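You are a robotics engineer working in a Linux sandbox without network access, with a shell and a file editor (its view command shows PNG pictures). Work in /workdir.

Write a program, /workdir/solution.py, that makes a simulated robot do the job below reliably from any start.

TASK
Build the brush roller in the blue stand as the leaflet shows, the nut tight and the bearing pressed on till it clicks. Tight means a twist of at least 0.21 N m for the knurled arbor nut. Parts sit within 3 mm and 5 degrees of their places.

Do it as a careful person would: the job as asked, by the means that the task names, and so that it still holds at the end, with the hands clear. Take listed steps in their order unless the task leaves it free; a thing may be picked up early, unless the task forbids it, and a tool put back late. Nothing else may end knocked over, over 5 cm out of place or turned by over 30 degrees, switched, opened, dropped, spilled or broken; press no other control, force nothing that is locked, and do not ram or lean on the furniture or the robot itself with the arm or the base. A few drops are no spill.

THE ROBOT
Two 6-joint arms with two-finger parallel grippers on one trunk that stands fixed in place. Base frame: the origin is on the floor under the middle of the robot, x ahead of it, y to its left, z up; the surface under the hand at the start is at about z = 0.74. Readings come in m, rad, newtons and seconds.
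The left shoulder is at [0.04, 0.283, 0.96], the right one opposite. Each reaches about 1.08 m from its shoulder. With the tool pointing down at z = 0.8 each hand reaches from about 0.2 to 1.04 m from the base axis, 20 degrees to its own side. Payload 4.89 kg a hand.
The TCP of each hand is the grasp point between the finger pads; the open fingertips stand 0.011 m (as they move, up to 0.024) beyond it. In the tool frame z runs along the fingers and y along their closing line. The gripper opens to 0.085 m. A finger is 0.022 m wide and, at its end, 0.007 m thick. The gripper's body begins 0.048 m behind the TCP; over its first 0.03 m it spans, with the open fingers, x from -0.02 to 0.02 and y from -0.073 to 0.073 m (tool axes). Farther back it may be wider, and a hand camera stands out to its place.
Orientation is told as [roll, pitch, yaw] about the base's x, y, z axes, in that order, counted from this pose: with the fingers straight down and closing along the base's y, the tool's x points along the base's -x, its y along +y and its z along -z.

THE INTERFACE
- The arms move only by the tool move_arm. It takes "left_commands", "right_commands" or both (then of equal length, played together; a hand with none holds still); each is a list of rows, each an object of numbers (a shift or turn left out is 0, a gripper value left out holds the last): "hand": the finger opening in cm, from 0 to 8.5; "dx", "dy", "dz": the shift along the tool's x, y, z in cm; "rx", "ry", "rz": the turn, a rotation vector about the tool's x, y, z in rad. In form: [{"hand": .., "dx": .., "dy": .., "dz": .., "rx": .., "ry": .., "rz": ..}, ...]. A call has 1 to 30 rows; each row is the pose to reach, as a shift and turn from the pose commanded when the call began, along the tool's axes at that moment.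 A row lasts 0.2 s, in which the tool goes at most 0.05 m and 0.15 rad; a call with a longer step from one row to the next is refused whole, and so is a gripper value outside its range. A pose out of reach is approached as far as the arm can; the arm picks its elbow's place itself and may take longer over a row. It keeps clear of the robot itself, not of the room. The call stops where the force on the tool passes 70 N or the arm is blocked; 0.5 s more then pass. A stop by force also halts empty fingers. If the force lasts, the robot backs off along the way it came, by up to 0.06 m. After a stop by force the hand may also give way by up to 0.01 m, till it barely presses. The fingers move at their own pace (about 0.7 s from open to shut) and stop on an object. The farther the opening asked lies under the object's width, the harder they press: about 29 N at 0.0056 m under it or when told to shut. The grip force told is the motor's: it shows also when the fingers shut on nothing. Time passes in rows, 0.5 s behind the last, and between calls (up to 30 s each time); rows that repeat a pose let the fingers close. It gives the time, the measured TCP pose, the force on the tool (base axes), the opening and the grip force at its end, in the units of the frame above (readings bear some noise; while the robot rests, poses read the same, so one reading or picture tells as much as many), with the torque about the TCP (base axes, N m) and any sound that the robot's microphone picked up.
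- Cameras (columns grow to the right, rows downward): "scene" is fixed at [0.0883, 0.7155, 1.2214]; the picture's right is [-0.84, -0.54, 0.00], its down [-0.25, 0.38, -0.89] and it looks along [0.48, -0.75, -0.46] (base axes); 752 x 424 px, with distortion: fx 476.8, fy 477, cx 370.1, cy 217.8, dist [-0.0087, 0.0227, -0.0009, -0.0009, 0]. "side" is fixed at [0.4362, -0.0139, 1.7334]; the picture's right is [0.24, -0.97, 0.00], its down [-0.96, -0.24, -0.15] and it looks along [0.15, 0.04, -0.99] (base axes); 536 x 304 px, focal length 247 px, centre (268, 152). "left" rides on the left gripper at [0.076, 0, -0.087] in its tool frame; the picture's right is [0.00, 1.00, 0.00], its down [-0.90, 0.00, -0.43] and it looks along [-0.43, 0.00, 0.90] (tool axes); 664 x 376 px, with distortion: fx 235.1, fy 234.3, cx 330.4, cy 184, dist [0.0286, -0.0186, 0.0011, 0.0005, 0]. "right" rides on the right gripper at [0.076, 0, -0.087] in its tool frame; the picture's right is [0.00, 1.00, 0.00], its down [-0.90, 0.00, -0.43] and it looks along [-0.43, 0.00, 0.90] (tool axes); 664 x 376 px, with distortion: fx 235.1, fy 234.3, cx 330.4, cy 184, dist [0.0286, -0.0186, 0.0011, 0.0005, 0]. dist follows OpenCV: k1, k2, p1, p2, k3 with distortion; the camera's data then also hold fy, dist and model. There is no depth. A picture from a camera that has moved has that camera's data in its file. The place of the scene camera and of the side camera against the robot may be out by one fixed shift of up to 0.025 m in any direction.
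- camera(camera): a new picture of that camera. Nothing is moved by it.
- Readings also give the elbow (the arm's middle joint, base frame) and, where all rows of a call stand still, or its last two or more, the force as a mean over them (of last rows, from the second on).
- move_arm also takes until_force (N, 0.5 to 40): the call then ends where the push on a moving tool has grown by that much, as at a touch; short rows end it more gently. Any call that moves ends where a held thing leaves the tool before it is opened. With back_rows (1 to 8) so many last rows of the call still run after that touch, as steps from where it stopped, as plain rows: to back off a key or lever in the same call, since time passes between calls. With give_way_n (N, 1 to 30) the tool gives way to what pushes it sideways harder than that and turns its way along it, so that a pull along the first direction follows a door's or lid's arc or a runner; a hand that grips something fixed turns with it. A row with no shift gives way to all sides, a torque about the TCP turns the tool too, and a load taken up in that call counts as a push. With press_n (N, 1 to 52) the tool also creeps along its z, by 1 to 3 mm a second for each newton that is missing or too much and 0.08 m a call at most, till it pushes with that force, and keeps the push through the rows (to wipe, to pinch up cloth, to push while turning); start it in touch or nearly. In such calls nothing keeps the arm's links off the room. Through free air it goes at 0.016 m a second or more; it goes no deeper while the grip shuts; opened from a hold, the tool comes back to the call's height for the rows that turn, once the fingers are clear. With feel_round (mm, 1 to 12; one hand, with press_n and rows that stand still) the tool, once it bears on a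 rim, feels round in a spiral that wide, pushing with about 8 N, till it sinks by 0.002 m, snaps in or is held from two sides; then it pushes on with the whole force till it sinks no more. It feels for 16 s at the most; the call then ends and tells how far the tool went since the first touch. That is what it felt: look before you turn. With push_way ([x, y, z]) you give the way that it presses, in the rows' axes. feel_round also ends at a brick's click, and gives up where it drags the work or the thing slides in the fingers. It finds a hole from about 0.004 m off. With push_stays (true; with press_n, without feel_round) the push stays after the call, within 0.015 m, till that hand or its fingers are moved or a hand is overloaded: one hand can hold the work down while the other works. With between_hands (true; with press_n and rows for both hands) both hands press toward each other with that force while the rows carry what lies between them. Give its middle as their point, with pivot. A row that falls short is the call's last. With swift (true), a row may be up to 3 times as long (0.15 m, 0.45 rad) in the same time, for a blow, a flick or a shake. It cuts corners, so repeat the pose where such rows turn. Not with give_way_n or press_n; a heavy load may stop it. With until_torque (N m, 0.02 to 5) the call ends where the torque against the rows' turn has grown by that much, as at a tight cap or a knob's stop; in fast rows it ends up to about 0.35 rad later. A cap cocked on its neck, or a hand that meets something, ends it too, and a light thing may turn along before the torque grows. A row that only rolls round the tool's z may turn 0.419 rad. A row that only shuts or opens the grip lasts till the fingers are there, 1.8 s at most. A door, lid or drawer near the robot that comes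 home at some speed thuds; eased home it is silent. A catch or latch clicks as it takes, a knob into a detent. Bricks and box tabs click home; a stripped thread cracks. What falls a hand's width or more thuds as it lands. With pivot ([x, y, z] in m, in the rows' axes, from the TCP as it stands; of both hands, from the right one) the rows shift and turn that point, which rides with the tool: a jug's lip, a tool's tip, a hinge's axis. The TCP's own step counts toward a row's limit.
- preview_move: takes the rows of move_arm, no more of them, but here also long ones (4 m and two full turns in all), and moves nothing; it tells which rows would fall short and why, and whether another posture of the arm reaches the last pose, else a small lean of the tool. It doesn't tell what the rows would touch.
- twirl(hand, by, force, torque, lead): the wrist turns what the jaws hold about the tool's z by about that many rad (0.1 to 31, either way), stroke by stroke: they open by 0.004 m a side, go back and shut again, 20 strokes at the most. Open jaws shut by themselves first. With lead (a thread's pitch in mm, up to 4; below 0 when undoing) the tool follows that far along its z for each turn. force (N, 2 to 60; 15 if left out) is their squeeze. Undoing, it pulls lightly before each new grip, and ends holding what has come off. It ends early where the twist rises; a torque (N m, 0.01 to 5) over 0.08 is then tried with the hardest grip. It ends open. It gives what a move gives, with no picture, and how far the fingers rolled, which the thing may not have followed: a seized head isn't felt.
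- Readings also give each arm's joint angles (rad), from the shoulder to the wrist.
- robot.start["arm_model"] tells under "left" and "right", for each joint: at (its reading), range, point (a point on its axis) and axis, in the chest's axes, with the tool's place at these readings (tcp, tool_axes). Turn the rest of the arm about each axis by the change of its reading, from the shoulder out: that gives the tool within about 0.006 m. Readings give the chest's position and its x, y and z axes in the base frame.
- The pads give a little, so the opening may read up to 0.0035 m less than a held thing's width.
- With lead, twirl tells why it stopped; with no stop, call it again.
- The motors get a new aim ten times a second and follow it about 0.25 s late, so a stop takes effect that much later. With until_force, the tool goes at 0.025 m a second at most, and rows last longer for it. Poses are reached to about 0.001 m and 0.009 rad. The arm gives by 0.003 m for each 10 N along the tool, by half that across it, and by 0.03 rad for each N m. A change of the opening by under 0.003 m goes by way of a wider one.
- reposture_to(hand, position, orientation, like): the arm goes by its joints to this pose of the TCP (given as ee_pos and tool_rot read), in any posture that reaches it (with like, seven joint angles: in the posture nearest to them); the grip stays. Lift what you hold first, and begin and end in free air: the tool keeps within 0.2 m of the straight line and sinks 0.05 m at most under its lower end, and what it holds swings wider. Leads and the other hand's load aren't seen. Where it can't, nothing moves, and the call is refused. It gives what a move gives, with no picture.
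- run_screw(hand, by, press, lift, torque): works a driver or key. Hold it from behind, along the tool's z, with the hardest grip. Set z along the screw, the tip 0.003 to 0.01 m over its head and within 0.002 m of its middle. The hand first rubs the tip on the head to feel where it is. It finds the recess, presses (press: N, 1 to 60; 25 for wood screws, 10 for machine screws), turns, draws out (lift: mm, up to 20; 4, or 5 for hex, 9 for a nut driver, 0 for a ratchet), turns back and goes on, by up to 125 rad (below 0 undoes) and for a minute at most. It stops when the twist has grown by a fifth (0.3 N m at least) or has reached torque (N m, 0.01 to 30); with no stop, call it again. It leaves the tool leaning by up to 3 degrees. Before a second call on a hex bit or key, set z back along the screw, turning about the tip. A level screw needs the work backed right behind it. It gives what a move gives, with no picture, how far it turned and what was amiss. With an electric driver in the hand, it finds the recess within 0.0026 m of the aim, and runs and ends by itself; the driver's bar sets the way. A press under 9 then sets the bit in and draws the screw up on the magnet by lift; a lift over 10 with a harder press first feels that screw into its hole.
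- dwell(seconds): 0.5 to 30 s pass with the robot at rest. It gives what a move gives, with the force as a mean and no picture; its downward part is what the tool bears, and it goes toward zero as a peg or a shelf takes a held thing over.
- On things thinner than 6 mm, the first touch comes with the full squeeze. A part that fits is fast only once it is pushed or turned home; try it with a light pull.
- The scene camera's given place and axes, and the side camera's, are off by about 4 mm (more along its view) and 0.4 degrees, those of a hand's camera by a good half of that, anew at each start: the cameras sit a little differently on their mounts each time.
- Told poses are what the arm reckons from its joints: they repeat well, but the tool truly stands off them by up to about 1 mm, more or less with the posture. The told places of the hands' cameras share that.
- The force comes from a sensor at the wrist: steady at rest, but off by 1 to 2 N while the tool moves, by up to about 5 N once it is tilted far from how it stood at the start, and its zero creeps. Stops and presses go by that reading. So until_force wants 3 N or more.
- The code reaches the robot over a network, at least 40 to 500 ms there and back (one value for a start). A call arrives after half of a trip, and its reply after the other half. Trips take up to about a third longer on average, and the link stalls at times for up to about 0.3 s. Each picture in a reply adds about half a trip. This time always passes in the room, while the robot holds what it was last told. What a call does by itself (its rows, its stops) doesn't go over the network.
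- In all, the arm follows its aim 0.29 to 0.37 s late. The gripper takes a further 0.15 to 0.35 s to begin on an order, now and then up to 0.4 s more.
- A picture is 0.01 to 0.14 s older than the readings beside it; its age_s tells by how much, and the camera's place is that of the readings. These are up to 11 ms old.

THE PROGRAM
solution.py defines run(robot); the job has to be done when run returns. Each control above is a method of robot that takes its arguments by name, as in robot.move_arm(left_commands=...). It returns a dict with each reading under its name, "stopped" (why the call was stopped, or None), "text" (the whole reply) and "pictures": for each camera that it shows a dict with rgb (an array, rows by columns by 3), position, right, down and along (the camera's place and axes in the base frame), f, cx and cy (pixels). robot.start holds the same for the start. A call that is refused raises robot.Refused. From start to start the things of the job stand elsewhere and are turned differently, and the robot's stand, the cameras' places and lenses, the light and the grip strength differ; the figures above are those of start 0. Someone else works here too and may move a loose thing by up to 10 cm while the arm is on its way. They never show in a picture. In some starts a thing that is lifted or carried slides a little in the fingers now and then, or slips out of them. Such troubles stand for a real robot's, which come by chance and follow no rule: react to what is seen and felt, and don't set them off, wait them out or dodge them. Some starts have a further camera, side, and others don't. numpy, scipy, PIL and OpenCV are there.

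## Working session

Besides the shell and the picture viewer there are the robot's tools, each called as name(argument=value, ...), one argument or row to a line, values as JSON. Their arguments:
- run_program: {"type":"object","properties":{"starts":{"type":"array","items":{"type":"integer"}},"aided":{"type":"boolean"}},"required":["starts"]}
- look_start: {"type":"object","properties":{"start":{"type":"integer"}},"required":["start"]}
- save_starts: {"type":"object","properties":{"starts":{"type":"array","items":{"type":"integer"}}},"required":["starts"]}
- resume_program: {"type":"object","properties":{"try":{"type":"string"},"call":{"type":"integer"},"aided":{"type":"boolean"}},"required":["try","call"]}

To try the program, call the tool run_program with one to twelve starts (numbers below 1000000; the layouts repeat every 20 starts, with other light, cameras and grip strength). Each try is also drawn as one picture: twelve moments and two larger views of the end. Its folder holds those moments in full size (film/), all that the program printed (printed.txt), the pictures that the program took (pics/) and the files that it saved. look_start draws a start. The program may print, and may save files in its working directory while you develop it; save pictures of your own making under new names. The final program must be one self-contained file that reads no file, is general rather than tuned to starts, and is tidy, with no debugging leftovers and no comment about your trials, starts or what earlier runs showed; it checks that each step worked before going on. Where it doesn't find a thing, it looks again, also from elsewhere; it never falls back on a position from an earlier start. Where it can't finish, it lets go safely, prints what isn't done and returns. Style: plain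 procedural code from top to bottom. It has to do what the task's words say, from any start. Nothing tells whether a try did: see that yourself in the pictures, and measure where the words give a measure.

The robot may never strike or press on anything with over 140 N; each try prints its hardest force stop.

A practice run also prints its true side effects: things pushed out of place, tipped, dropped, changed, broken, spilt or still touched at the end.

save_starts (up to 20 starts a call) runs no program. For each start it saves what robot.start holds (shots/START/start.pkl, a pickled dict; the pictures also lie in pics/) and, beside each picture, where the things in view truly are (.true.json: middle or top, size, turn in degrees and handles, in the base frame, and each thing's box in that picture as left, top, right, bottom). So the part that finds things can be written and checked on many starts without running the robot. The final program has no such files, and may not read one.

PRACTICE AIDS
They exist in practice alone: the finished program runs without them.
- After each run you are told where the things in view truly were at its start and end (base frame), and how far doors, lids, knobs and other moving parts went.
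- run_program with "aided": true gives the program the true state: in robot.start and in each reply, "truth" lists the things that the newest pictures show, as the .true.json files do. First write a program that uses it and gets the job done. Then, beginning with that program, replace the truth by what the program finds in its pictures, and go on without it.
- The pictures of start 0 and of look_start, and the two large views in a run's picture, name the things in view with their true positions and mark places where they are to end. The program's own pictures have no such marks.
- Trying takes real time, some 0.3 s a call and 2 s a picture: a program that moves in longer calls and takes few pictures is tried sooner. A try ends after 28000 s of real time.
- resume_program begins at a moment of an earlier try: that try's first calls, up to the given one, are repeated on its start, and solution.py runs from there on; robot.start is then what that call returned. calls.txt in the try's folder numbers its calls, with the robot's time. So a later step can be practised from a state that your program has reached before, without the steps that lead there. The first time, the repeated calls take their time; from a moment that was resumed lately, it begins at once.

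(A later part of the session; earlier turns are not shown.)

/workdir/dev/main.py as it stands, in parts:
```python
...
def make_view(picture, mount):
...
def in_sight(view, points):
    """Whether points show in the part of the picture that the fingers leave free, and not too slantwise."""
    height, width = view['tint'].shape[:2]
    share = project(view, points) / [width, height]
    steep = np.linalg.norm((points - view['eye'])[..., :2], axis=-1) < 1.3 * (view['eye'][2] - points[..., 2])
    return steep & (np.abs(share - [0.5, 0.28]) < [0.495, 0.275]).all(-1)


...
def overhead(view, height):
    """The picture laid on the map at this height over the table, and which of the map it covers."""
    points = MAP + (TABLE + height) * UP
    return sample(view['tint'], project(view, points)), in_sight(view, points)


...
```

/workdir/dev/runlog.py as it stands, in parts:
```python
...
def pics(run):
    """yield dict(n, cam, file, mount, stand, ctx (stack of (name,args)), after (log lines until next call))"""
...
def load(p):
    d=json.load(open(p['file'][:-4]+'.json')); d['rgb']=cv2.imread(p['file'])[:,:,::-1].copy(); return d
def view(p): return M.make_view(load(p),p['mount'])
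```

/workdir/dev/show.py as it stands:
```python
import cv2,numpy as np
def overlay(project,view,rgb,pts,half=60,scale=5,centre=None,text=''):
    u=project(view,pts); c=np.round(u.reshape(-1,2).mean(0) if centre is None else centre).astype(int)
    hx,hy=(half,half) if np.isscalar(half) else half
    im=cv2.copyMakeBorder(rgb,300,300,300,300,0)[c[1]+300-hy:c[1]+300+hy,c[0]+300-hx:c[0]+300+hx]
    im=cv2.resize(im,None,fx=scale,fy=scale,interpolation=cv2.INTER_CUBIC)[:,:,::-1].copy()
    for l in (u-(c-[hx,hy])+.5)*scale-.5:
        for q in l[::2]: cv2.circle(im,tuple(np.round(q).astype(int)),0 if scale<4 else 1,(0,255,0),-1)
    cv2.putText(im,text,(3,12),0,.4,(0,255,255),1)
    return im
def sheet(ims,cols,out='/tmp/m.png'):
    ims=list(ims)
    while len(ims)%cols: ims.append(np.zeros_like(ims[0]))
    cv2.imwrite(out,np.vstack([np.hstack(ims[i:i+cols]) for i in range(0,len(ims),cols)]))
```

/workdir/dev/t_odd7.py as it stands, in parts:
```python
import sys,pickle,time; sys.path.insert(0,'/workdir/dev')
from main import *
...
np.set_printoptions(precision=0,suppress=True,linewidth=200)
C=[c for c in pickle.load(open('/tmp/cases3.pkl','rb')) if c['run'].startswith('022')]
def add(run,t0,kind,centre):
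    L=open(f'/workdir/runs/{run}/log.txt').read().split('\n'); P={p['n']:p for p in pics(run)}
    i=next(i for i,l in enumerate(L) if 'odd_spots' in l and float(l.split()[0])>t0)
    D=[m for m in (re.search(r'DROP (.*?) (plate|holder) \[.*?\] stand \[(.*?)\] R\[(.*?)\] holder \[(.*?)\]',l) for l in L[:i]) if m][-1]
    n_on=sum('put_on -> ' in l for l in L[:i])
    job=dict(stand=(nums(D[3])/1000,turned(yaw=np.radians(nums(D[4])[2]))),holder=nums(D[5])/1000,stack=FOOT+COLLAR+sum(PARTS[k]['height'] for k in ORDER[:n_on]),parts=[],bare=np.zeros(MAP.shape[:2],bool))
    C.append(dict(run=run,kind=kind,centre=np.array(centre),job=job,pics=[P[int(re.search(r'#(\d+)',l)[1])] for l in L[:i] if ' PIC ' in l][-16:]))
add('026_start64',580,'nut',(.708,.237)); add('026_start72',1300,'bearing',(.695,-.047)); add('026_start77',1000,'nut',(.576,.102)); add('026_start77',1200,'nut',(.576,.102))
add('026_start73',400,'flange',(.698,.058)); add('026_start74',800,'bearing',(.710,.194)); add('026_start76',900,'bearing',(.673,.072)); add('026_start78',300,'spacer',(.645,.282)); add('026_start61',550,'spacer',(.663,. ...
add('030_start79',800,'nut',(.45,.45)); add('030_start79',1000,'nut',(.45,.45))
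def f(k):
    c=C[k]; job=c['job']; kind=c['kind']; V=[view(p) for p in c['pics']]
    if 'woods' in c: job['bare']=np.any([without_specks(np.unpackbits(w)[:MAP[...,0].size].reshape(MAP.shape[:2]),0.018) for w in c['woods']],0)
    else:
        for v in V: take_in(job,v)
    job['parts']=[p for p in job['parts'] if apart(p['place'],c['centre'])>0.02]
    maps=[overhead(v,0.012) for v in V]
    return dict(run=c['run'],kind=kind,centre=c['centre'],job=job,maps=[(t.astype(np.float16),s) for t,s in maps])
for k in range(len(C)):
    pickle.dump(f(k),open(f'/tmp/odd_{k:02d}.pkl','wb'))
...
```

run_program(
  starts=[72,79,81,62,63,65,66,67],
  aided=true,
)

```text
start 72: the program ran to its end; ended at 2109 s after 995 calls; force stops 0; side effects: none; picture: runs/031_start72/film.png
truly, at the start (base frame, m): arbor middle [0.72, 0.11, 0.839], turned -78.0 degrees; arbor flange middle [0.565, 0.184, 0.745], turned 164.0 degrees; steel wheel brush middle [0.696, -0.313, 0.75], turned -97.0 degrees; spacer ring middle [0.841, 0.041, 0.745], turned 70.0 degrees; brass wheel brush middle [0.796, -0.141, 0.75], turned -98.0 degrees; spacer ring middle [0.715, 0.295, 0.745], turned -86.0 degrees; nylon wheel brush middle [0.501, -0.381, 0.75], turned 74.0 degrees; arbor flange middle [0.797, 0.183, 0.745], turned 131.0 degrees; knurled arbor nut middle [0.86, -0.335, 0.747], turned 75.0 degrees; ball bearing middle [0.504, -0.125, 0.745], turned 169.0 degrees
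truly, at the end (base frame, m): arbor middle [0.65, -0.05, 0.849], turned -89.0 degrees; arbor flange middle [0.65, -0.05, 0.803], turned 167.0 degrees; steel wheel brush middle [0.65, -0.05, 0.819], turned -103.0 degrees; spacer ring middle [0.65, -0.05, 0.835], turned 74.0 degrees; brass wheel brush middle [0.65, -0.05, 0.851], turned -177.0 degrees; spacer ring middle [0.65, -0.05, 0.867], turned -153.0 degrees; nylon wheel brush middle [0.65, -0.05, 0.882], turned 64.0 degrees; arbor flange middle [0.65, -0.05, 0.898], turned -179.0 degrees; knurled arbor nut middle [0.65, -0.05, 0.911], turned -9.0 degrees; ball bearing middle [0.65, -0.05, 0.927], turned -136.0 degrees
The brush roller is built.
sim time 2108.5

start 79: the program ran to its end; ended at 1204 s after 589 calls; force stops 0; side effects: none; picture: runs/031_start79/film.png
truly, at the start (base frame, m): arbor middle [0.67, 0.31, 0.839], turned -78.0 degrees; arbor flange middle [0.498, 0.48, 0.745], turned -168.0 degrees; steel wheel brush middle [0.75, -0.063, 0.75], turned 99.0 degrees; spacer ring middle [0.658, 0.4, 0.745], turned 58.0 degrees; brass wheel brush middle [0.462, -0.224, 0.75], turned 92.0 degrees; spacer ring middle [0.603, 0.52, 0.745], turned -78.0 degrees; nylon wheel brush middle [0.754, 0.156, 0.75], turned 131.0 degrees; arbor flange middle [0.512, 0.214, 0.745], turned 82.0 degrees; knurled arbor nut middle [0.556, -0.307, 0.747], turned 31.0 degrees; ball bearing middle [0.594, 0.017, 0.745], turned 38.0 degrees; supply carton middle [1.025, -0.36, 0.79], turned -94.0 degrees
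truly, at the end (base frame, m): arbor middle [0.6, 0.15, 0.849], turned -90.0 degrees; arbor flange middle [0.6, 0.15, 0.899], turned -153.0 degrees; steel wheel brush middle [0.6, 0.15, 0.819], turned 104.0 degrees; spacer ring middle [0.6, 0.15, 0.835], turned 44.0 degrees; brass wheel brush middle [0.6, 0.15, 0.851], turned -57.0 degrees; spacer ring middle [0.6, 0.15, 0.867], turned -74.0 degrees; nylon wheel brush middle [0.601, 0.15, 0.883], turned 127.0 degrees; arbor flange middle [0.6, 0.15, 0.803], turned 104.0 degrees; knurled arbor nut middle [0.543, 0.196, 0.756], turned 0.0 degrees; ball bearing middle [0.594, 0.017, 0.745], turned 38.0 degrees
Stopped: the nut could not be picked up. Not done: nut, bearing.
sim time 1204.4

start 81: the program ran to its end; ended at 918 s after 443 calls; force stops 0; side effects: none; picture: runs/031_start81/film.png
truly, at the start (base frame, m): arbor middle [0.72, 0.26, 0.839], turned -78.0 degrees; arbor flange middle [0.743, 0.405, 0.745], turned -168.0 degrees; steel wheel brush middle [0.799, 0.131, 0.75], turned -57.0 degrees; spacer ring middle [0.586, 0.242, 0.745], turned -49.0 degrees; brass wheel brush middle [0.537, -0.182, 0.75], turned 35.0 degrees; spacer ring middle [0.759, 0.207, 0.745], turned 90.0 degrees; nylon wheel brush middle [0.717, -0.243, 0.75], turned 152.0 degrees; arbor flange middle [0.491, 0.193, 0.745], turned -28.0 degrees; knurled arbor nut middle [0.688, -0.082, 0.747], turned 77.0 degrees; ball bearing middle [0.617, 0.011, 0.745], turned 93.0 degrees
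truly, at the end (base frame, m): arbor middle [0.65, 0.1, 0.849], turned -88.0 degrees; arbor flange middle [0.65, 0.1, 0.898], turned -173.0 degrees; steel wheel brush middle [0.65, 0.1, 0.819], turned -16.0 degrees; spacer ring middle [0.65, 0.1, 0.835], turned -60.0 degrees; brass wheel brush middle [0.65, 0.1, 0.851], turned 28.0 degrees; spacer ring middle [0.65, 0.1, 0.867], turned 151.0 degrees; nylon wheel brush middle [0.65, 0.1, 0.882], turned 144.0 degrees; arbor flange middle [0.65, 0.1, 0.803], turned -24.0 degrees; knurled arbor nut middle [0.65, 0.1, 0.911], turned 56.0 degrees; ball bearing middle [0.65, 0.1, 0.927], turned -50.0 degrees
The brush roller is built.
sim time 917.9

start 62: the program ran to its end; ended at 1142 s after 548 calls; force stops 0; side effects: none; picture: runs/031_start62/film.png
truly, at the start (base frame, m): arbor middle [0.72, 0.26, 0.839], turned -78.0 degrees; arbor flange middle [0.751, 0.037, 0.745], turned -100.0 degrees; steel wheel brush middle [0.733, -0.201, 0.75], turned 20.0 degrees; spacer ring middle [0.82, 0.498, 0.745], turned -85.0 degrees; brass wheel brush middle [0.589, -0.031, 0.75], turned 21.0 degrees; spacer ring middle [0.811, 0.178, 0.745], turned -129.0 degrees; nylon wheel brush middle [0.625, -0.251, 0.75], turned 110.0 degrees; arbor flange middle [0.501, 0.018, 0.745], turned -65.0 degrees; knurled arbor nut middle [0.763, -0.107, 0.747], turned -54.0 degrees; ball bearing middle [0.52, -0.125, 0.745], turned -136.0 degrees
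truly, at the end (base frame, m): arbor middle [0.65, 0.1, 0.849], turned -88.0 degrees; arbor flange middle [0.65, 0.1, 0.803], turned -106.0 degrees; steel wheel brush middle [0.65, 0.101, 0.819], turned 8.0 degrees; spacer ring middle [0.65, 0.1, 0.867], turned -56.0 degrees; brass wheel brush middle [0.65, 0.1, 0.851], turned 66.0 degrees; spacer ring middle [0.65, 0.101, 0.835], turned -140.0 degrees; nylon wheel brush middle [0.65, 0.1, 0.882], turned -7.0 degrees; arbor flange middle [0.65, 0.1, 0.898], turned -93.0 degrees; knurled arbor nut middle [0.65, 0.1, 0.911], turned 11.0 degrees; ball bearing middle [0.65, 0.1, 0.927], turned -137.0 degrees
The brush roller is built.
sim time 1142.1

start 63: the program ran to its end; ended at 720 s after 387 calls; force stops 0; side effects: none; picture: runs/031_start63/film.png
truly, at the start (base frame, m): arbor middle [0.67, 0.21, 0.839], turned -78.0 degrees; arbor flange middle [0.451, 0.173, 0.745], turned 88.0 degrees; steel wheel brush middle [0.646, -0.219, 0.75], turned 69.0 degrees; spacer ring middle [0.559, 0.253, 0.745], turned 158.0 degrees; brass wheel brush middle [0.57, -0.116, 0.75], turned 49.0 degrees; spacer ring middle [0.847, 0.23, 0.745], turned -86.0 degrees; nylon wheel brush middle [0.531, 0.14, 0.75], turned -103.0 degrees; arbor flange middle [0.576, 0.484, 0.745], turned 55.0 degrees; knurled arbor nut middle [0.777, -0.086, 0.747], turned -66.0 degrees; ball bearing middle [0.679, -0.087, 0.745], turned 21.0 degrees; leaflet middle [0.936, -0.034, 0.873], turned -84.0 degrees
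truly, at the end (base frame, m): arbor middle [0.6, 0.05, 0.849], turned -92.0 degrees; arbor flange middle [0.6, 0.05, 0.803], turned 80.0 degrees; steel wheel brush middle [0.6, 0.05, 0.819], turned 66.0 degrees; spacer ring middle [0.6, 0.05, 0.835], turned 169.0 degrees; brass wheel brush middle [0.6, 0.05, 0.851], turned 44.0 degrees; spacer ring middle [0.6, 0.05, 0.867], turned -23.0 degrees; nylon wheel brush middle [0.6, 0.05, 0.882], turned -84.0 degrees; arbor flange middle [0.6, 0.05, 0.898], turned -146.0 degrees; knurled arbor nut middle [0.6, 0.05, 0.911], turned -91.0 degrees; ball bearing middle [0.6, 0.05, 0.927], turned 21.0 degrees
The brush roller is built.
sim time 719.9

start 65: the program ran to its end; ended at 902 s after 492 calls; force stops 0; side effects: none; picture: runs/031_start65/film.png
truly, at the start (base frame, m): arbor middle [0.77, 0.21, 0.839], turned -78.0 degrees; arbor flange middle [0.838, 0.035, 0.745], turned 74.0 degrees; steel wheel brush middle [0.871, -0.06, 0.75], turned 133.0 degrees; spacer ring middle [0.86, 0.12, 0.745], turned -121.0 degrees; brass wheel brush middle [0.797, -0.329, 0.75], turned -32.0 degrees; spacer ring middle [0.547, 0.107, 0.745], turned -53.0 degrees; nylon wheel brush middle [0.625, -0.155, 0.75], turned -54.0 degrees; arbor flange middle [0.786, 0.328, 0.745], turned -48.0 degrees; knurled arbor nut middle [0.695, -0.077, 0.747], turned -118.0 degrees; ball bearing middle [0.787, -0.188, 0.745], turned -55.0 degrees
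truly, at the end (base frame, m): arbor middle [0.7, 0.05, 0.849], turned -92.0 degrees; arbor flange middle [0.7, 0.05, 0.803], turned 72.0 degrees; steel wheel brush middle [0.7, 0.05, 0.819], turned 92.0 degrees; spacer ring middle [0.7, 0.05, 0.867], turned -91.0 degrees; brass wheel brush middle [0.7, 0.05, 0.851], turned 112.0 degrees; spacer ring middle [0.7, 0.05, 0.835], turned -51.0 degrees; nylon wheel brush middle [0.7, 0.05, 0.882], turned -73.0 degrees; arbor flange middle [0.7, 0.05, 0.898], turned 179.0 degrees; knurled arbor nut middle [0.7, 0.05, 0.911], turned -157.0 degrees; ball bearing middle [0.7, 0.05, 0.927], turned -57.0 degrees
The brush roller is built.
sim time 902.2

start 66: the program ran to its end; ended at 676 s after 402 calls; force stops 0; side effects: none; picture: runs/031_start66/film.png
truly, at the start (base frame, m): arbor middle [0.67, 0.26, 0.839], turned -78.0 degrees; arbor flange middle [0.503, -0.024, 0.745], turned -121.0 degrees; steel wheel brush middle [0.442, -0.322, 0.75], turned 100.0 degrees; spacer ring middle [0.696, 0.178, 0.745], turned -85.0 degrees; brass wheel brush middle [0.754, 0.095, 0.75], turned 126.0 degrees; spacer ring middle [0.744, 0.301, 0.745], turned 82.0 degrees; nylon wheel brush middle [0.509, -0.148, 0.75], turned -148.0 degrees; arbor flange middle [0.568, 0.398, 0.745], turned 88.0 degrees; knurled arbor nut middle [0.81, -0.315, 0.747], turned -94.0 degrees; ball bearing middle [0.691, -0.093, 0.745], turned 50.0 degrees; leaflet middle [0.931, 0.079, 0.873], turned -89.0 degrees
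truly, at the end (base frame, m): arbor middle [0.6, 0.1, 0.849], turned -88.0 degrees; arbor flange middle [0.6, 0.1, 0.803], turned -124.0 degrees; steel wheel brush middle [0.6, 0.1, 0.819], turned -136.0 degrees; spacer ring middle [0.6, 0.1, 0.835], turned 63.0 degrees; brass wheel brush middle [0.6, 0.1, 0.851], turned 114.0 degrees; spacer ring middle [0.6, 0.1, 0.867], turned 106.0 degrees; nylon wheel brush middle [0.6, 0.1, 0.882], turned -162.0 degrees; arbor flange middle [0.6, 0.1, 0.898], turned 71.0 degrees; knurled arbor nut middle [0.6, 0.1, 0.911], turned -126.0 degrees; ball bearing middle [0.6, 0.1, 0.927], turned 51.0 degrees
The brush roller is built.
sim time 676.2

start 67: the program ran to its end; ended at 651 s after 367 calls; force stops 0; side effects: none; picture: runs/031_start67/film.png
truly, at the start (base frame, m): arbor middle [0.72, 0.26, 0.839], turned -78.0 degrees; arbor flange middle [0.61, 0.384, 0.745], turned 100.0 degrees; steel wheel brush middle [0.728, 0.092, 0.75], turned 52.0 degrees; spacer ring middle [0.73, 0.434, 0.745], turned -63.0 degrees; brass wheel brush middle [0.822, 0.005, 0.75], turned 18.0 degrees; spacer ring middle [0.823, 0.292, 0.745], turned 35.0 degrees; nylon wheel brush middle [0.592, -0.069, 0.75], turned -70.0 degrees; arbor flange middle [0.826, 0.206, 0.745], turned 119.0 degrees; knurled arbor nut middle [0.69, -0.143, 0.747], turned 53.0 degrees; ball bearing middle [0.663, -0.285, 0.745], turned 27.0 degrees
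truly, at the end (base frame, m): arbor middle [0.65, 0.1, 0.849], turned -89.0 degrees; arbor flange middle [0.65, 0.1, 0.898], turned 99.0 degrees; steel wheel brush middle [0.65, 0.1, 0.819], turned -129.0 degrees; spacer ring middle [0.65, 0.1, 0.867], turned -67.0 degrees; brass wheel brush middle [0.65, 0.1, 0.851], turned 16.0 degrees; spacer ring middle [0.65, 0.1, 0.835], turned 117.0 degrees; nylon wheel brush middle [0.65, 0.1, 0.882], turned 136.0 degrees; arbor flange middle [0.65, 0.1, 0.803], turned 113.0 degrees; knurled arbor nut middle [0.65, 0.1, 0.911], turned 30.0 degrees; ball bearing middle [0.65, 0.1, 0.927], turned -5.0 degrees
The brush roller is built.
sim time 651.3
```

```bash
cd /workdir && grep -n "rescue\|lay_flat\|roomiest\|find_askew\|DROP\|make_room\|TRUTH.*nut" runs/031_start79/log.txt | cut -c1-220 | tail -60; echo; grep -n "make_room\|DROP" runs/031_start*/log.txt | cut -c1-140
```

```text
14:   4.2           TRUTH knurled arbor nut [0.556, -0.307, 0.747] yaw 31.0 tilt 0 [0.74, 0.754]
308: 284.0      DROP spacer holder [672.2 288.7 820. ] stand [599.4 150.3 740. ] R[0.  0.  0.3] holder [667.9 310.1 748. ]
392: 353.4      DROP brass brush holder [694.7 283.  820. ] stand [600.5 149.5 740. ] R[0.  0.  0.3] holder [667.9 310.1 748. ]
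647: 554.7        DROP nut plate [548.2 196.9 850. ] stand [600.5 149.5 740. ] R[0.  0.  0.3] holder [667.9 310.1 748. ]
657: 563.8           TRUTH knurled arbor nut [0.543, 0.196, 0.756] yaw 0.0 tilt 39 [0.74, 0.771]
743: 651.5        rescue (nut ([686. 280. 752.] [638. 182. 752.] [626. 204. 752.] [642. 284. 752.] [554. 168. 752.] [644. 156. 752.]) 1.5)
754: 668.4          find_askew ((. . . .) nut) -> (1.536 [678.  284.1 764.4] [   0.   980.1 -198.7])
765: 688.5          find_askew ((. . .) nut) -> (0.7117 [644.1 168.  773.8] [ 992.8    0.  -119.7])
776: 705.7          find_askew ((. . .) nut) -> (0.7375 [632.6 208.4 770.4] [  27.4  980.5 -194.4])
787: 722.8          find_askew ((. . . .) nut) -> (1.776 [655.3 286.1 750.3] [  0.  980.1 198.7])
798: 743.5          find_askew ((. . .) nut) -> (1.453 [562.1 160.7 760.3] [980.1   0.  198.7])
809: 760.6          find_askew ((. . . .) nut) -> (0.5692 [640.7 145.3 747.2] [ 992.8    0.  -119.7])
810: 760.6          lay_flat (nut [678.  284.1 764.4] [   0.   980.1 -198.7])
812: 774.4            roomiest_grip (nut [678.  284.1 764.4]) -> ([678.2 276.6 781. ] R[180.    8.6 -88.5] 0.005271)
819: 794.9          lay_flat -> False
820: 794.9          make_room (nut [678.  284.1 764.4])
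821: 794.9          make_room -> False
890: 873.7        rescue (nut ([686. 280. 752.] [628. 202. 752.] [640. 180. 752.] [642. 284. 752.] [552. 166. 752.] [602. 202. 752.]) 1.5)
901: 890.1          find_askew ((. . . .) nut) -> (1.595 [674.4 281.5 749.7] [  39.7  979.3 -198.6])
912: 909.9          find_askew ((. . .) nut) -> (0.7177 [641.4 193.3 745.6] [996.8   0.  -79.9])
923: 925.9          find_askew ((. . .) nut) -> (0.7448 [644.1 187.3 773.2] [ 992.8    0.  -119.7])
934: 942.6          find_askew ((. . . .) nut) -> (1.573 [653.6 288.1 743.7] [ 83.9 773.3 628.5])
945: 964.3          find_askew ((. . . .) nut) -> (1.749 [554.7 154.  746.2] [996.8   0.  -79.9])
956: 984.9          find_askew ((. . . .) nut) -> (0.4606 [602.3 201.4 742.1] [ -39.8  986.4 -159.3])
957: 984.9          lay_flat (nut [674.4 281.5 749.7] [  39.7  979.3 -198.6])
959: 999.4            roomiest_grip (nut [674.4 281.5 749.7]) -> ([674.2 284.6 767.7] R[180.   25.8  93.7] -0.01315)
960: 999.4          lay_flat -> False
961: 999.4          make_room (nut [674.4 281.5 749.7])
962: 999.4          make_room -> False
1024:1069.9        rescue (nut ([686. 280. 752.] [636. 202. 752.] [640. 176. 752.] [608. 200. 752.] [642. 284. 752.] [552. 166. 752.]) 1.5)
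1035:1086.9          find_askew ((. . . .) nut) -> (1.552 [674.7 281.4 750.1] [   0.   987.2 -159.3])
1046:1109.3          find_askew ((. . .) nut) -> (0.7191 [632.9 202.1 742.4] [ -39.7  979.3 -198.6])
1057:1128.1          find_askew ((. . .) nut) -> (0.7337 [652.  178.  773.3] [999.2   0.  -40. ])
1068:1146.0          find_askew ((. . .) nut) -> (0.4473 [598.  201.4 744.8] [   0.   987.2 -159.3])
1079:1164.0          find_askew ((. . . .) nut) -> (1.573 [650.1 290.3 743.1] [491.7 496.3 715.5])
1090:1186.3          find_askew ((. . . .) nut) -> (1.773 [554.1 156.  743.8] [ 992.8    0.  -119.7])
1091:1186.3          lay_flat (nut [674.7 281.4 750.1] [   0.   987.2 -159.3])
1093:1201.9            roomiest_grip (nut [674.7 281.4 750.1]) -> ([674.3 284.5 768.1] R[180.  -25.8 -83.1] -0.0127)
1094:1201.9          lay_flat -> False
1095:1201.9          make_room (nut [674.7 281.4 750.1])
1096:1201.9          make_room -> False

runs/031_start62/log.txt:310: 291.2      DROP brass brush plate [652.3 167.8 830. ] stand [649.7  99.3 740. ] R[0.  0.  0.2] holder [717.9 2
runs/031_start62/log.txt:408: 379.0      DROP spacer plate [646.5  32.3 970. ] stand [650.3 100.5 740. ] R[0.  0.  0.2] holder [717.9 260.6 
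runs/031_start62/log.txt:517: 478.4      DROP nylon brush plate [702.   86.4 890. ] stand [649.7  99.3 740. ] R[0.  0.  0.2] holder [717.9 2
runs/031_start63/log.txt:345: 287.7      DROP spacer plate [555.  112.3 830. ] stand [599.8  50.1 740. ] R[ 0.   0.  -0.4] holder [667.8 210
runs/031_start63/log.txt:545: 472.3      DROP flange plate [652.4 103.8 850. ] stand [599.8  50.1 740. ] R[ 0.   0.  -0.4] holder [667.8 210
runs/031_start65/log.txt:185: 159.9      DROP steel brush plate [674.2 130.2 830. ] stand [700.8  49.5 740. ] R[ 0.   0.  -0.1] holder [768.
runs/031_start65/log.txt:287: 243.7      DROP spacer plate [751.8 107.8 830. ] stand [700.5  50.8 740. ] R[ 0.   0.  -0.1] holder [768.1 210
runs/031_start65/log.txt:379: 316.4      DROP brass brush plate [650.7 115.4 830. ] stand [700.8  49.5 740. ] R[ 0.   0.  -0.1] holder [768.
runs/031_start65/log.txt:654: 602.7      DROP flange holder [763.8 186.9 820. ] stand [700.5  50.8 740. ] R[ 0.   0.  -0.1] holder [768.1 21
runs/031_start66/log.txt:186: 158.6      DROP steel brush plate [661.2 157.2 830. ] stand [600.8  99.6 740. ] R[0.  0.  0.2] holder [669.2 2
runs/031_start66/log.txt:276: 231.8      DROP spacer holder [690.  252.8 820. ] stand [600.7 100.3 740. ] R[0.  0.  0.2] holder [669.2 260.7
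runs/031_start67/log.txt:258: 222.4      DROP spacer holder [708.9 300.5 820. ] stand [650.   99.5 740. ] R[ 0.   0.  -0.1] holder [717.7 25
runs/031_start67/log.txt:434: 355.1      DROP nylon brush holder [713.8 270.5 820. ] stand [649.8 100.  740. ] R[ 0.   0.  -0.1] holder [717
runs/031_start72/log.txt:241: 257.6      DROP flange plate [601.1 -22.5 890. ] stand [649.8 -49.7 740. ] R[ 0.  0. -0.] holder [718.8 110.7 
runs/031_start72/log.txt:469: 438.9      DROP brass brush holder [721.6  97.5 820. ] stand [650.2 -49.7 740. ] R[ 0.  0. -0.] holder [718.8 
runs/031_start72/log.txt:552: 510.5      DROP spacer plate [665.1  16.3 830. ] stand [649.8 -49.7 740. ] R[ 0.  0. -0.] holder [718.8 110.7 
runs/031_start72/log.txt:903: 941.3        DROP nut plate [687.5  10.7 850. ] stand [650.2 -49.7 740. ] R[ 0.  0. -0.] holder [718.8 110.7 7
runs/031_start72/log.txt:1383:1684.6          make_room (nut [ 470.4 -449.8  746.2])
runs/031_start72/log.txt:1384:1684.6          make_room -> False
runs/031_start72/log.txt:1645:2033.3        DROP bearing plate [700.8 -46.8 890. ] stand [650.2 -49.7 740. ] R[ 0.  0. -0.] holder [718.8 11
runs/031_start79/log.txt:308: 284.0      DROP spacer holder [672.2 288.7 820. ] stand [599.4 150.3 740. ] R[0.  0.  0.3] holder [667.9 310.1
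runs/031_start79/log.txt:392: 353.4      DROP brass brush holder [694.7 283.  820. ] stand [600.5 149.5 740. ] R[0.  0.  0.3] holder [667.9 
runs/031_start79/log.txt:647: 554.7        DROP nut plate [548.2 196.9 850. ] stand [600.5 149.5 740. ] R[0.  0.  0.3] holder [667.9 310.1 7
runs/031_start79/log.txt:820: 794.9          make_room (nut [678.  284.1 764.4])
runs/031_start79/log.txt:821: 794.9          make_room -> False
runs/031_start79/log.txt:961: 999.4          make_room (nut [674.4 281.5 749.7])
runs/031_start79/log.txt:962: 999.4          make_room -> False
runs/031_start79/log.txt:1095:1201.9          make_room (nut [674.7 281.4 750.1])
runs/031_start79/log.txt:1096:1201.9          make_room -> False
runs/031_start81/log.txt:183: 175.8      DROP steel brush holder [731.5 272.3 820. ] stand [650.6 100.4 740. ] R[0.  0.  0.3] holder [718.6 
runs/031_start81/log.txt:367: 335.9      DROP spacer plate [658.4  37.5 830. ] stand [650.6 100.4 740. ] R[0.  0.  0.3] holder [718.6 260.8 
runs/031_start81/log.txt:462: 426.5      DROP nylon brush plate [638.9 177.3 830. ] stand [651.3 100.2 740. ] R[0.  0.  0.3] holder [718.6 2
runs/031_start81/log.txt:733: 734.0        DROP bearing plate [708.1 115.3 870. ] stand [650.6 100.4 740. ] R[0.  0.  0.3] holder [718.6 260
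```

```bash
cd /workdir && sed -n '903,1645p' runs/031_start72/log.txt | grep -n "rescue\|lay_flat\|roomiest\|find_askew\|DROP\|make_room\|TRUTH.*nut\|screw_nut\|turn_over\|pull_off\|thud\|grip_part\|lay_aside" | cut -c1-240
```

```text
1: 941.3        DROP nut plate [687.5  10.7 850. ] stand [650.2 -49.7 740. ] R[ 0.  0. -0.] holder [718.8 110.7 748. ]
11: 950.0           TRUTH knurled arbor nut [0.682, 0.019, 0.755] yaw -37.0 tilt 34 [0.736, 0.773]
48: 977.8        grip_part (left nut[683.3  23.  754. ]2.6)
56: 988.6        grip_part -> False
107:1046.8        rescue (nut ([ 510. -130.  752.] [688. -16. 752.] [666.  -4. 752.] [606. -48. 752.] [736.  82. 752.] [736. 136. 752.]) 1.5)
119:1064.9          find_askew ((. . . .) nut) -> (3.572 [ 503.5 -125.4  745.5] [185.6  67.3 980.3])
120:1064.9          lay_flat (nut [ 503.5 -125.4  745.5] [185.6  67.3 980.3])
122:1079.1            roomiest_grip (nut [ 503.5 -125.4  745.5]) -> ([ 510.7 -127.4  762.1] R[-180.    -8.6  164.4] -0.00745)
131:1107.0            lay_aside (right nut ([ 4.6  0.  21.6] R[180.   0. 180.]))
142:1132.0          lay_flat -> True
166:1156.5        grip_part (left nut[683.   23.7 754. ]2.2)
174:1167.3        grip_part -> False
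225:1226.8        rescue (nut ([686. -14. 752.] [ 472. -436.  752.] [604. -46. 752.] [736.  82. 752.] [664.  -2. 752.] [736. 136. 752.]) 1.5)
238:1251.5          find_askew ((. . .) nut) -> (1.917 [682.2   5.5 760.5] [-60.  930.6 361.1])
250:1272.7          find_askew ((. . . .) nut) -> (4.132 [ 471.9 -450.9  746.2] [-93.9 231.  968.4])
251:1272.7          lay_flat (nut [ 471.9 -450.9  746.2] [-93.9 231.  968.4])
253:1287.7            roomiest_grip (nut [ 471.9 -450.9  746.2]) -> ([ 468.5 -447.   762.9] R[180.  -17.2 -48.8] 0.08288)
262:1317.1            lay_aside (right nut ([-0.   0.  21.7] R[180.   0. 180.]))
273:1341.6          lay_flat -> True
319:1394.0        grip_part (left nut[683.   22.7 754. ]2.9)
327:1404.8        grip_part -> False
334:1412.7        grip_part (left nut[683.  23. 754.]2.8)
342:1423.5        grip_part -> False
349:1431.6        grip_part (left nut[683.  23. 754.]2.8)
357:1442.4        grip_part -> False
358:1442.4        rescue (nut ([683.  23. 754.]) 0.5)
373:1464.2          find_askew ((. . . .) nut) -> (5.604 [680.8  18.4 755.8] [ 34.1 568.5 822. ])
374:1464.2          lay_flat (nut [680.8  18.4 755.8] [ 34.1 568.5 822. ])
376:1479.0            roomiest_grip (nut [680.8  18.4 755.8]) -> ([681.   28.4 771. ] R[180.   17.2  88.7] 0.0004085)
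384:1507.1            lay_aside (left nut ([-5.3  0.  17.6] R[180.   0. 180.]))
388:1512.6                #711 move_ l [505.8 392.1 984. ] [-3.1 -0.1 -0.3] F [ 0.2 -1.7 -0.3] Tz -0.01 w 0.0 16.6  heard: thud | stopped in row 16 (left hand): the held thing left the tool; the commanded pose is now the measured one
391:1516.5          lay_flat -> True
394:1517.9             TRUTH knurled arbor nut [0.552, 0.302, 0.757] yaw 79.0 tilt 90 [0.734, 0.779]
419:1541.7        rescue (nut ([684.   6. 752.] [558. 292. 752.] [684.  34. 752.] [ 472. -434.  752.] [736.  84. 752.] [604. -50. 752.]) 1.5)
432:1567.1          find_askew ((. . .) nut) -> (0.8318 [692.   -6.9 741.6] [996.   39.9 -79.9])
443:1586.4          find_askew ((. . . .) nut) -> (2.485 [549.5 302.1 762.5] [ 972.9 -198.2 -118.9])
456:1617.3          find_askew ((. . . .) nut) -> (0.5111 [676.3  14.8 765.9] [-29.3 987.3 155.9])
468:1642.6          find_askew ((. . . .) nut) -> (4.023 [ 470.4 -449.8  746.2] [140.8   8.6 990. ])
469:1642.6          lay_flat (nut [ 470.4 -449.8  746.2] [140.8   8.6 990. ])
471:1659.1            roomiest_grip (nut [ 470.4 -449.8  746.2]) -> ([ 470.4 -449.8  763.7] R[180.    0.   -3.9] 0.1524)
480:1684.6          lay_flat -> False
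481:1684.6          make_room (nut [ 470.4 -449.8  746.2])
482:1684.6          make_room -> False
483:1684.6          lay_flat (nut [549.5 302.1 762.5] [ 972.9 -198.2 -118.9])
488:1691.5            roomiest_grip (nut [549.5 302.1 762.5]) -> ([539.8 303.7 777. ] R[-180.    34.4  170.4] 1)
496:1720.8            lay_aside (left nut ([ 0.1  0.  17.8] R[180.   0. 180.]))
507:1743.6          lay_flat -> True
510:1744.8             TRUTH knurled arbor nut [0.484, 0.45, 0.747] yaw 56.0 tilt 0 [0.74, 0.754]
514:1747.2        grip_part (left nut[482.  449.7 754. ]1.0)
526:1757.7        grip_part -> True
530:1760.2          #804 move_ l [602.9 162.9 987.4] [ 0.1  0.2 -0.5] F [-1.   1.2 -1.4] Tz -0.02 w 0.0 16.7  heard: thud | stopped in row 10 (left hand): the held thing left the tool; the commanded pose is now the measured one
536:1764.1           TRUTH knurled arbor nut [0.536, 0.312, 0.747] yaw 25.0 tilt 0 [0.74, 0.754]
543:1769.6        grip_part (left nut[534.3 312.7 754. ]1.5)
555:1779.4        grip_part -> True
561:1782.2               TRUTH knurled arbor nut [0.697, -0.049, 0.972] yaw 28.0 tilt 1 [0.965, 0.979]
576:1792.8             TRUTH knurled arbor nut [0.65, -0.05, 0.923] yaw 28.0 tilt 0 [0.916, 0.93]
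582:1792.8    screw_nut (left 0.9038)
693:1997.7    screw_nut -> True
706:2002.5           TRUTH knurled arbor nut [0.65, -0.05, 0.911] yaw -9.0 tilt 0 [0.904, 0.918]
722:2015.0        grip_part (right bearing[ 470.7 -450.3  750. ]2.1)
734:2024.8        grip_part -> True
743:2033.3        DROP bearing plate [700.8 -46.8 890. ] stand [650.2 -49.7 740. ] R[ 0.  0. -0.] holder [718.8 110.7 748. ]
```

```bash
cd /workdir && cat > dev/t_odd10.py <<'EOF'
import sys,pickle,time; sys.path.insert(0,'/workdir/dev')
src=open('/workdir/dev/t_odd7.py').read().split("add('026_start64'")[0].replace("C=[c for c in pickle.load(open('/tmp/cases3.pkl','rb')) if c['run'].startswith('022')]","C=[]")
exec(src)
exec("def f(k):"+open('/workdir/dev/t_odd7.py').read().split("def f(k):")[1].split("for k in range")[0])
add('031_start79',600,'nut',(.543,.196)); add('031_start79',800,'nut',(.543,.196))
for k in range(len(C)):
    pickle.dump(f(k),open(f'/tmp/odd_{21+k:02d}.pkl','wb'))
from show import *
ims=[]
for p in C[1]['pics']:
    v=view(p); q=np.array([.543,.196,.756])
    if in_sight(v,q): ims.append(overlay(project,v,load(p)['rgb'],q[None,None],half=40,scale=4))
sheet(ims[:12],4)
EOF
python3 dev/t_odd10.py
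```

```text
(no output)
```

View /tmp/m.png

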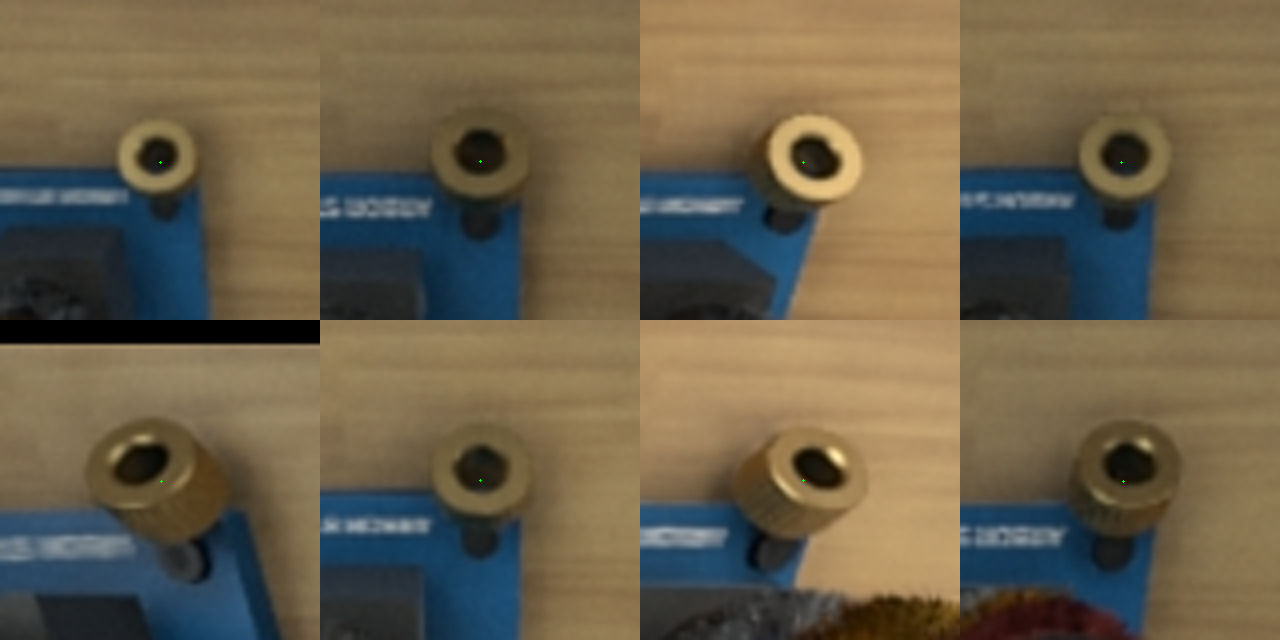

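```bash
cd /workdir && cat > dev/t_odd11.py <<'EOF'
# cache: per case, eyes of the views and the first survey's maps
import sys,pickle,glob; sys.path.insert(0,'/workdir/dev')
src=open('/workdir/dev/t_odd7.py').read().split("def f(k):")[0]
exec(src)
add('031_start79',600,'nut',(.543,.196)); add('031_start79',800,'nut',(.543,.196))
add('031_start72',1000,'nut',(.682,.019)); add('031_start72',1200,'nut',(.682,.019))
exec("def f(k):"+open('/workdir/dev/t_odd7.py').read().split("def f(k):")[1].split("for k in range")[0])
import os
for k,c in enumerate(C):
    fn=f'/tmp/odd_{k:02d}.pkl'
    d=pickle.load(open(fn,'rb')) if os.path.exists(fn) else f(k)
    d['eyes']=[np.array(load(p)['position']) for p in c['pics']]
    P=list(pics(c['run'])); mounts={p['cam']:p['mount'] for p in P[:20]}
    first=[make_view(load(p),mounts[p['cam']]) for p in P[:4]]
    d['first']=[(t.astype(np.float16),s) for t,s in (overhead(v,0.012) for v in first)]
    pickle.dump(d,open(fn,'wb'))
print(len(C))
EOF
time python3 dev/t_odd11.py
```

```text
25
real	1m0.994s
user	0m52.810s
sys	0m4.443s
```

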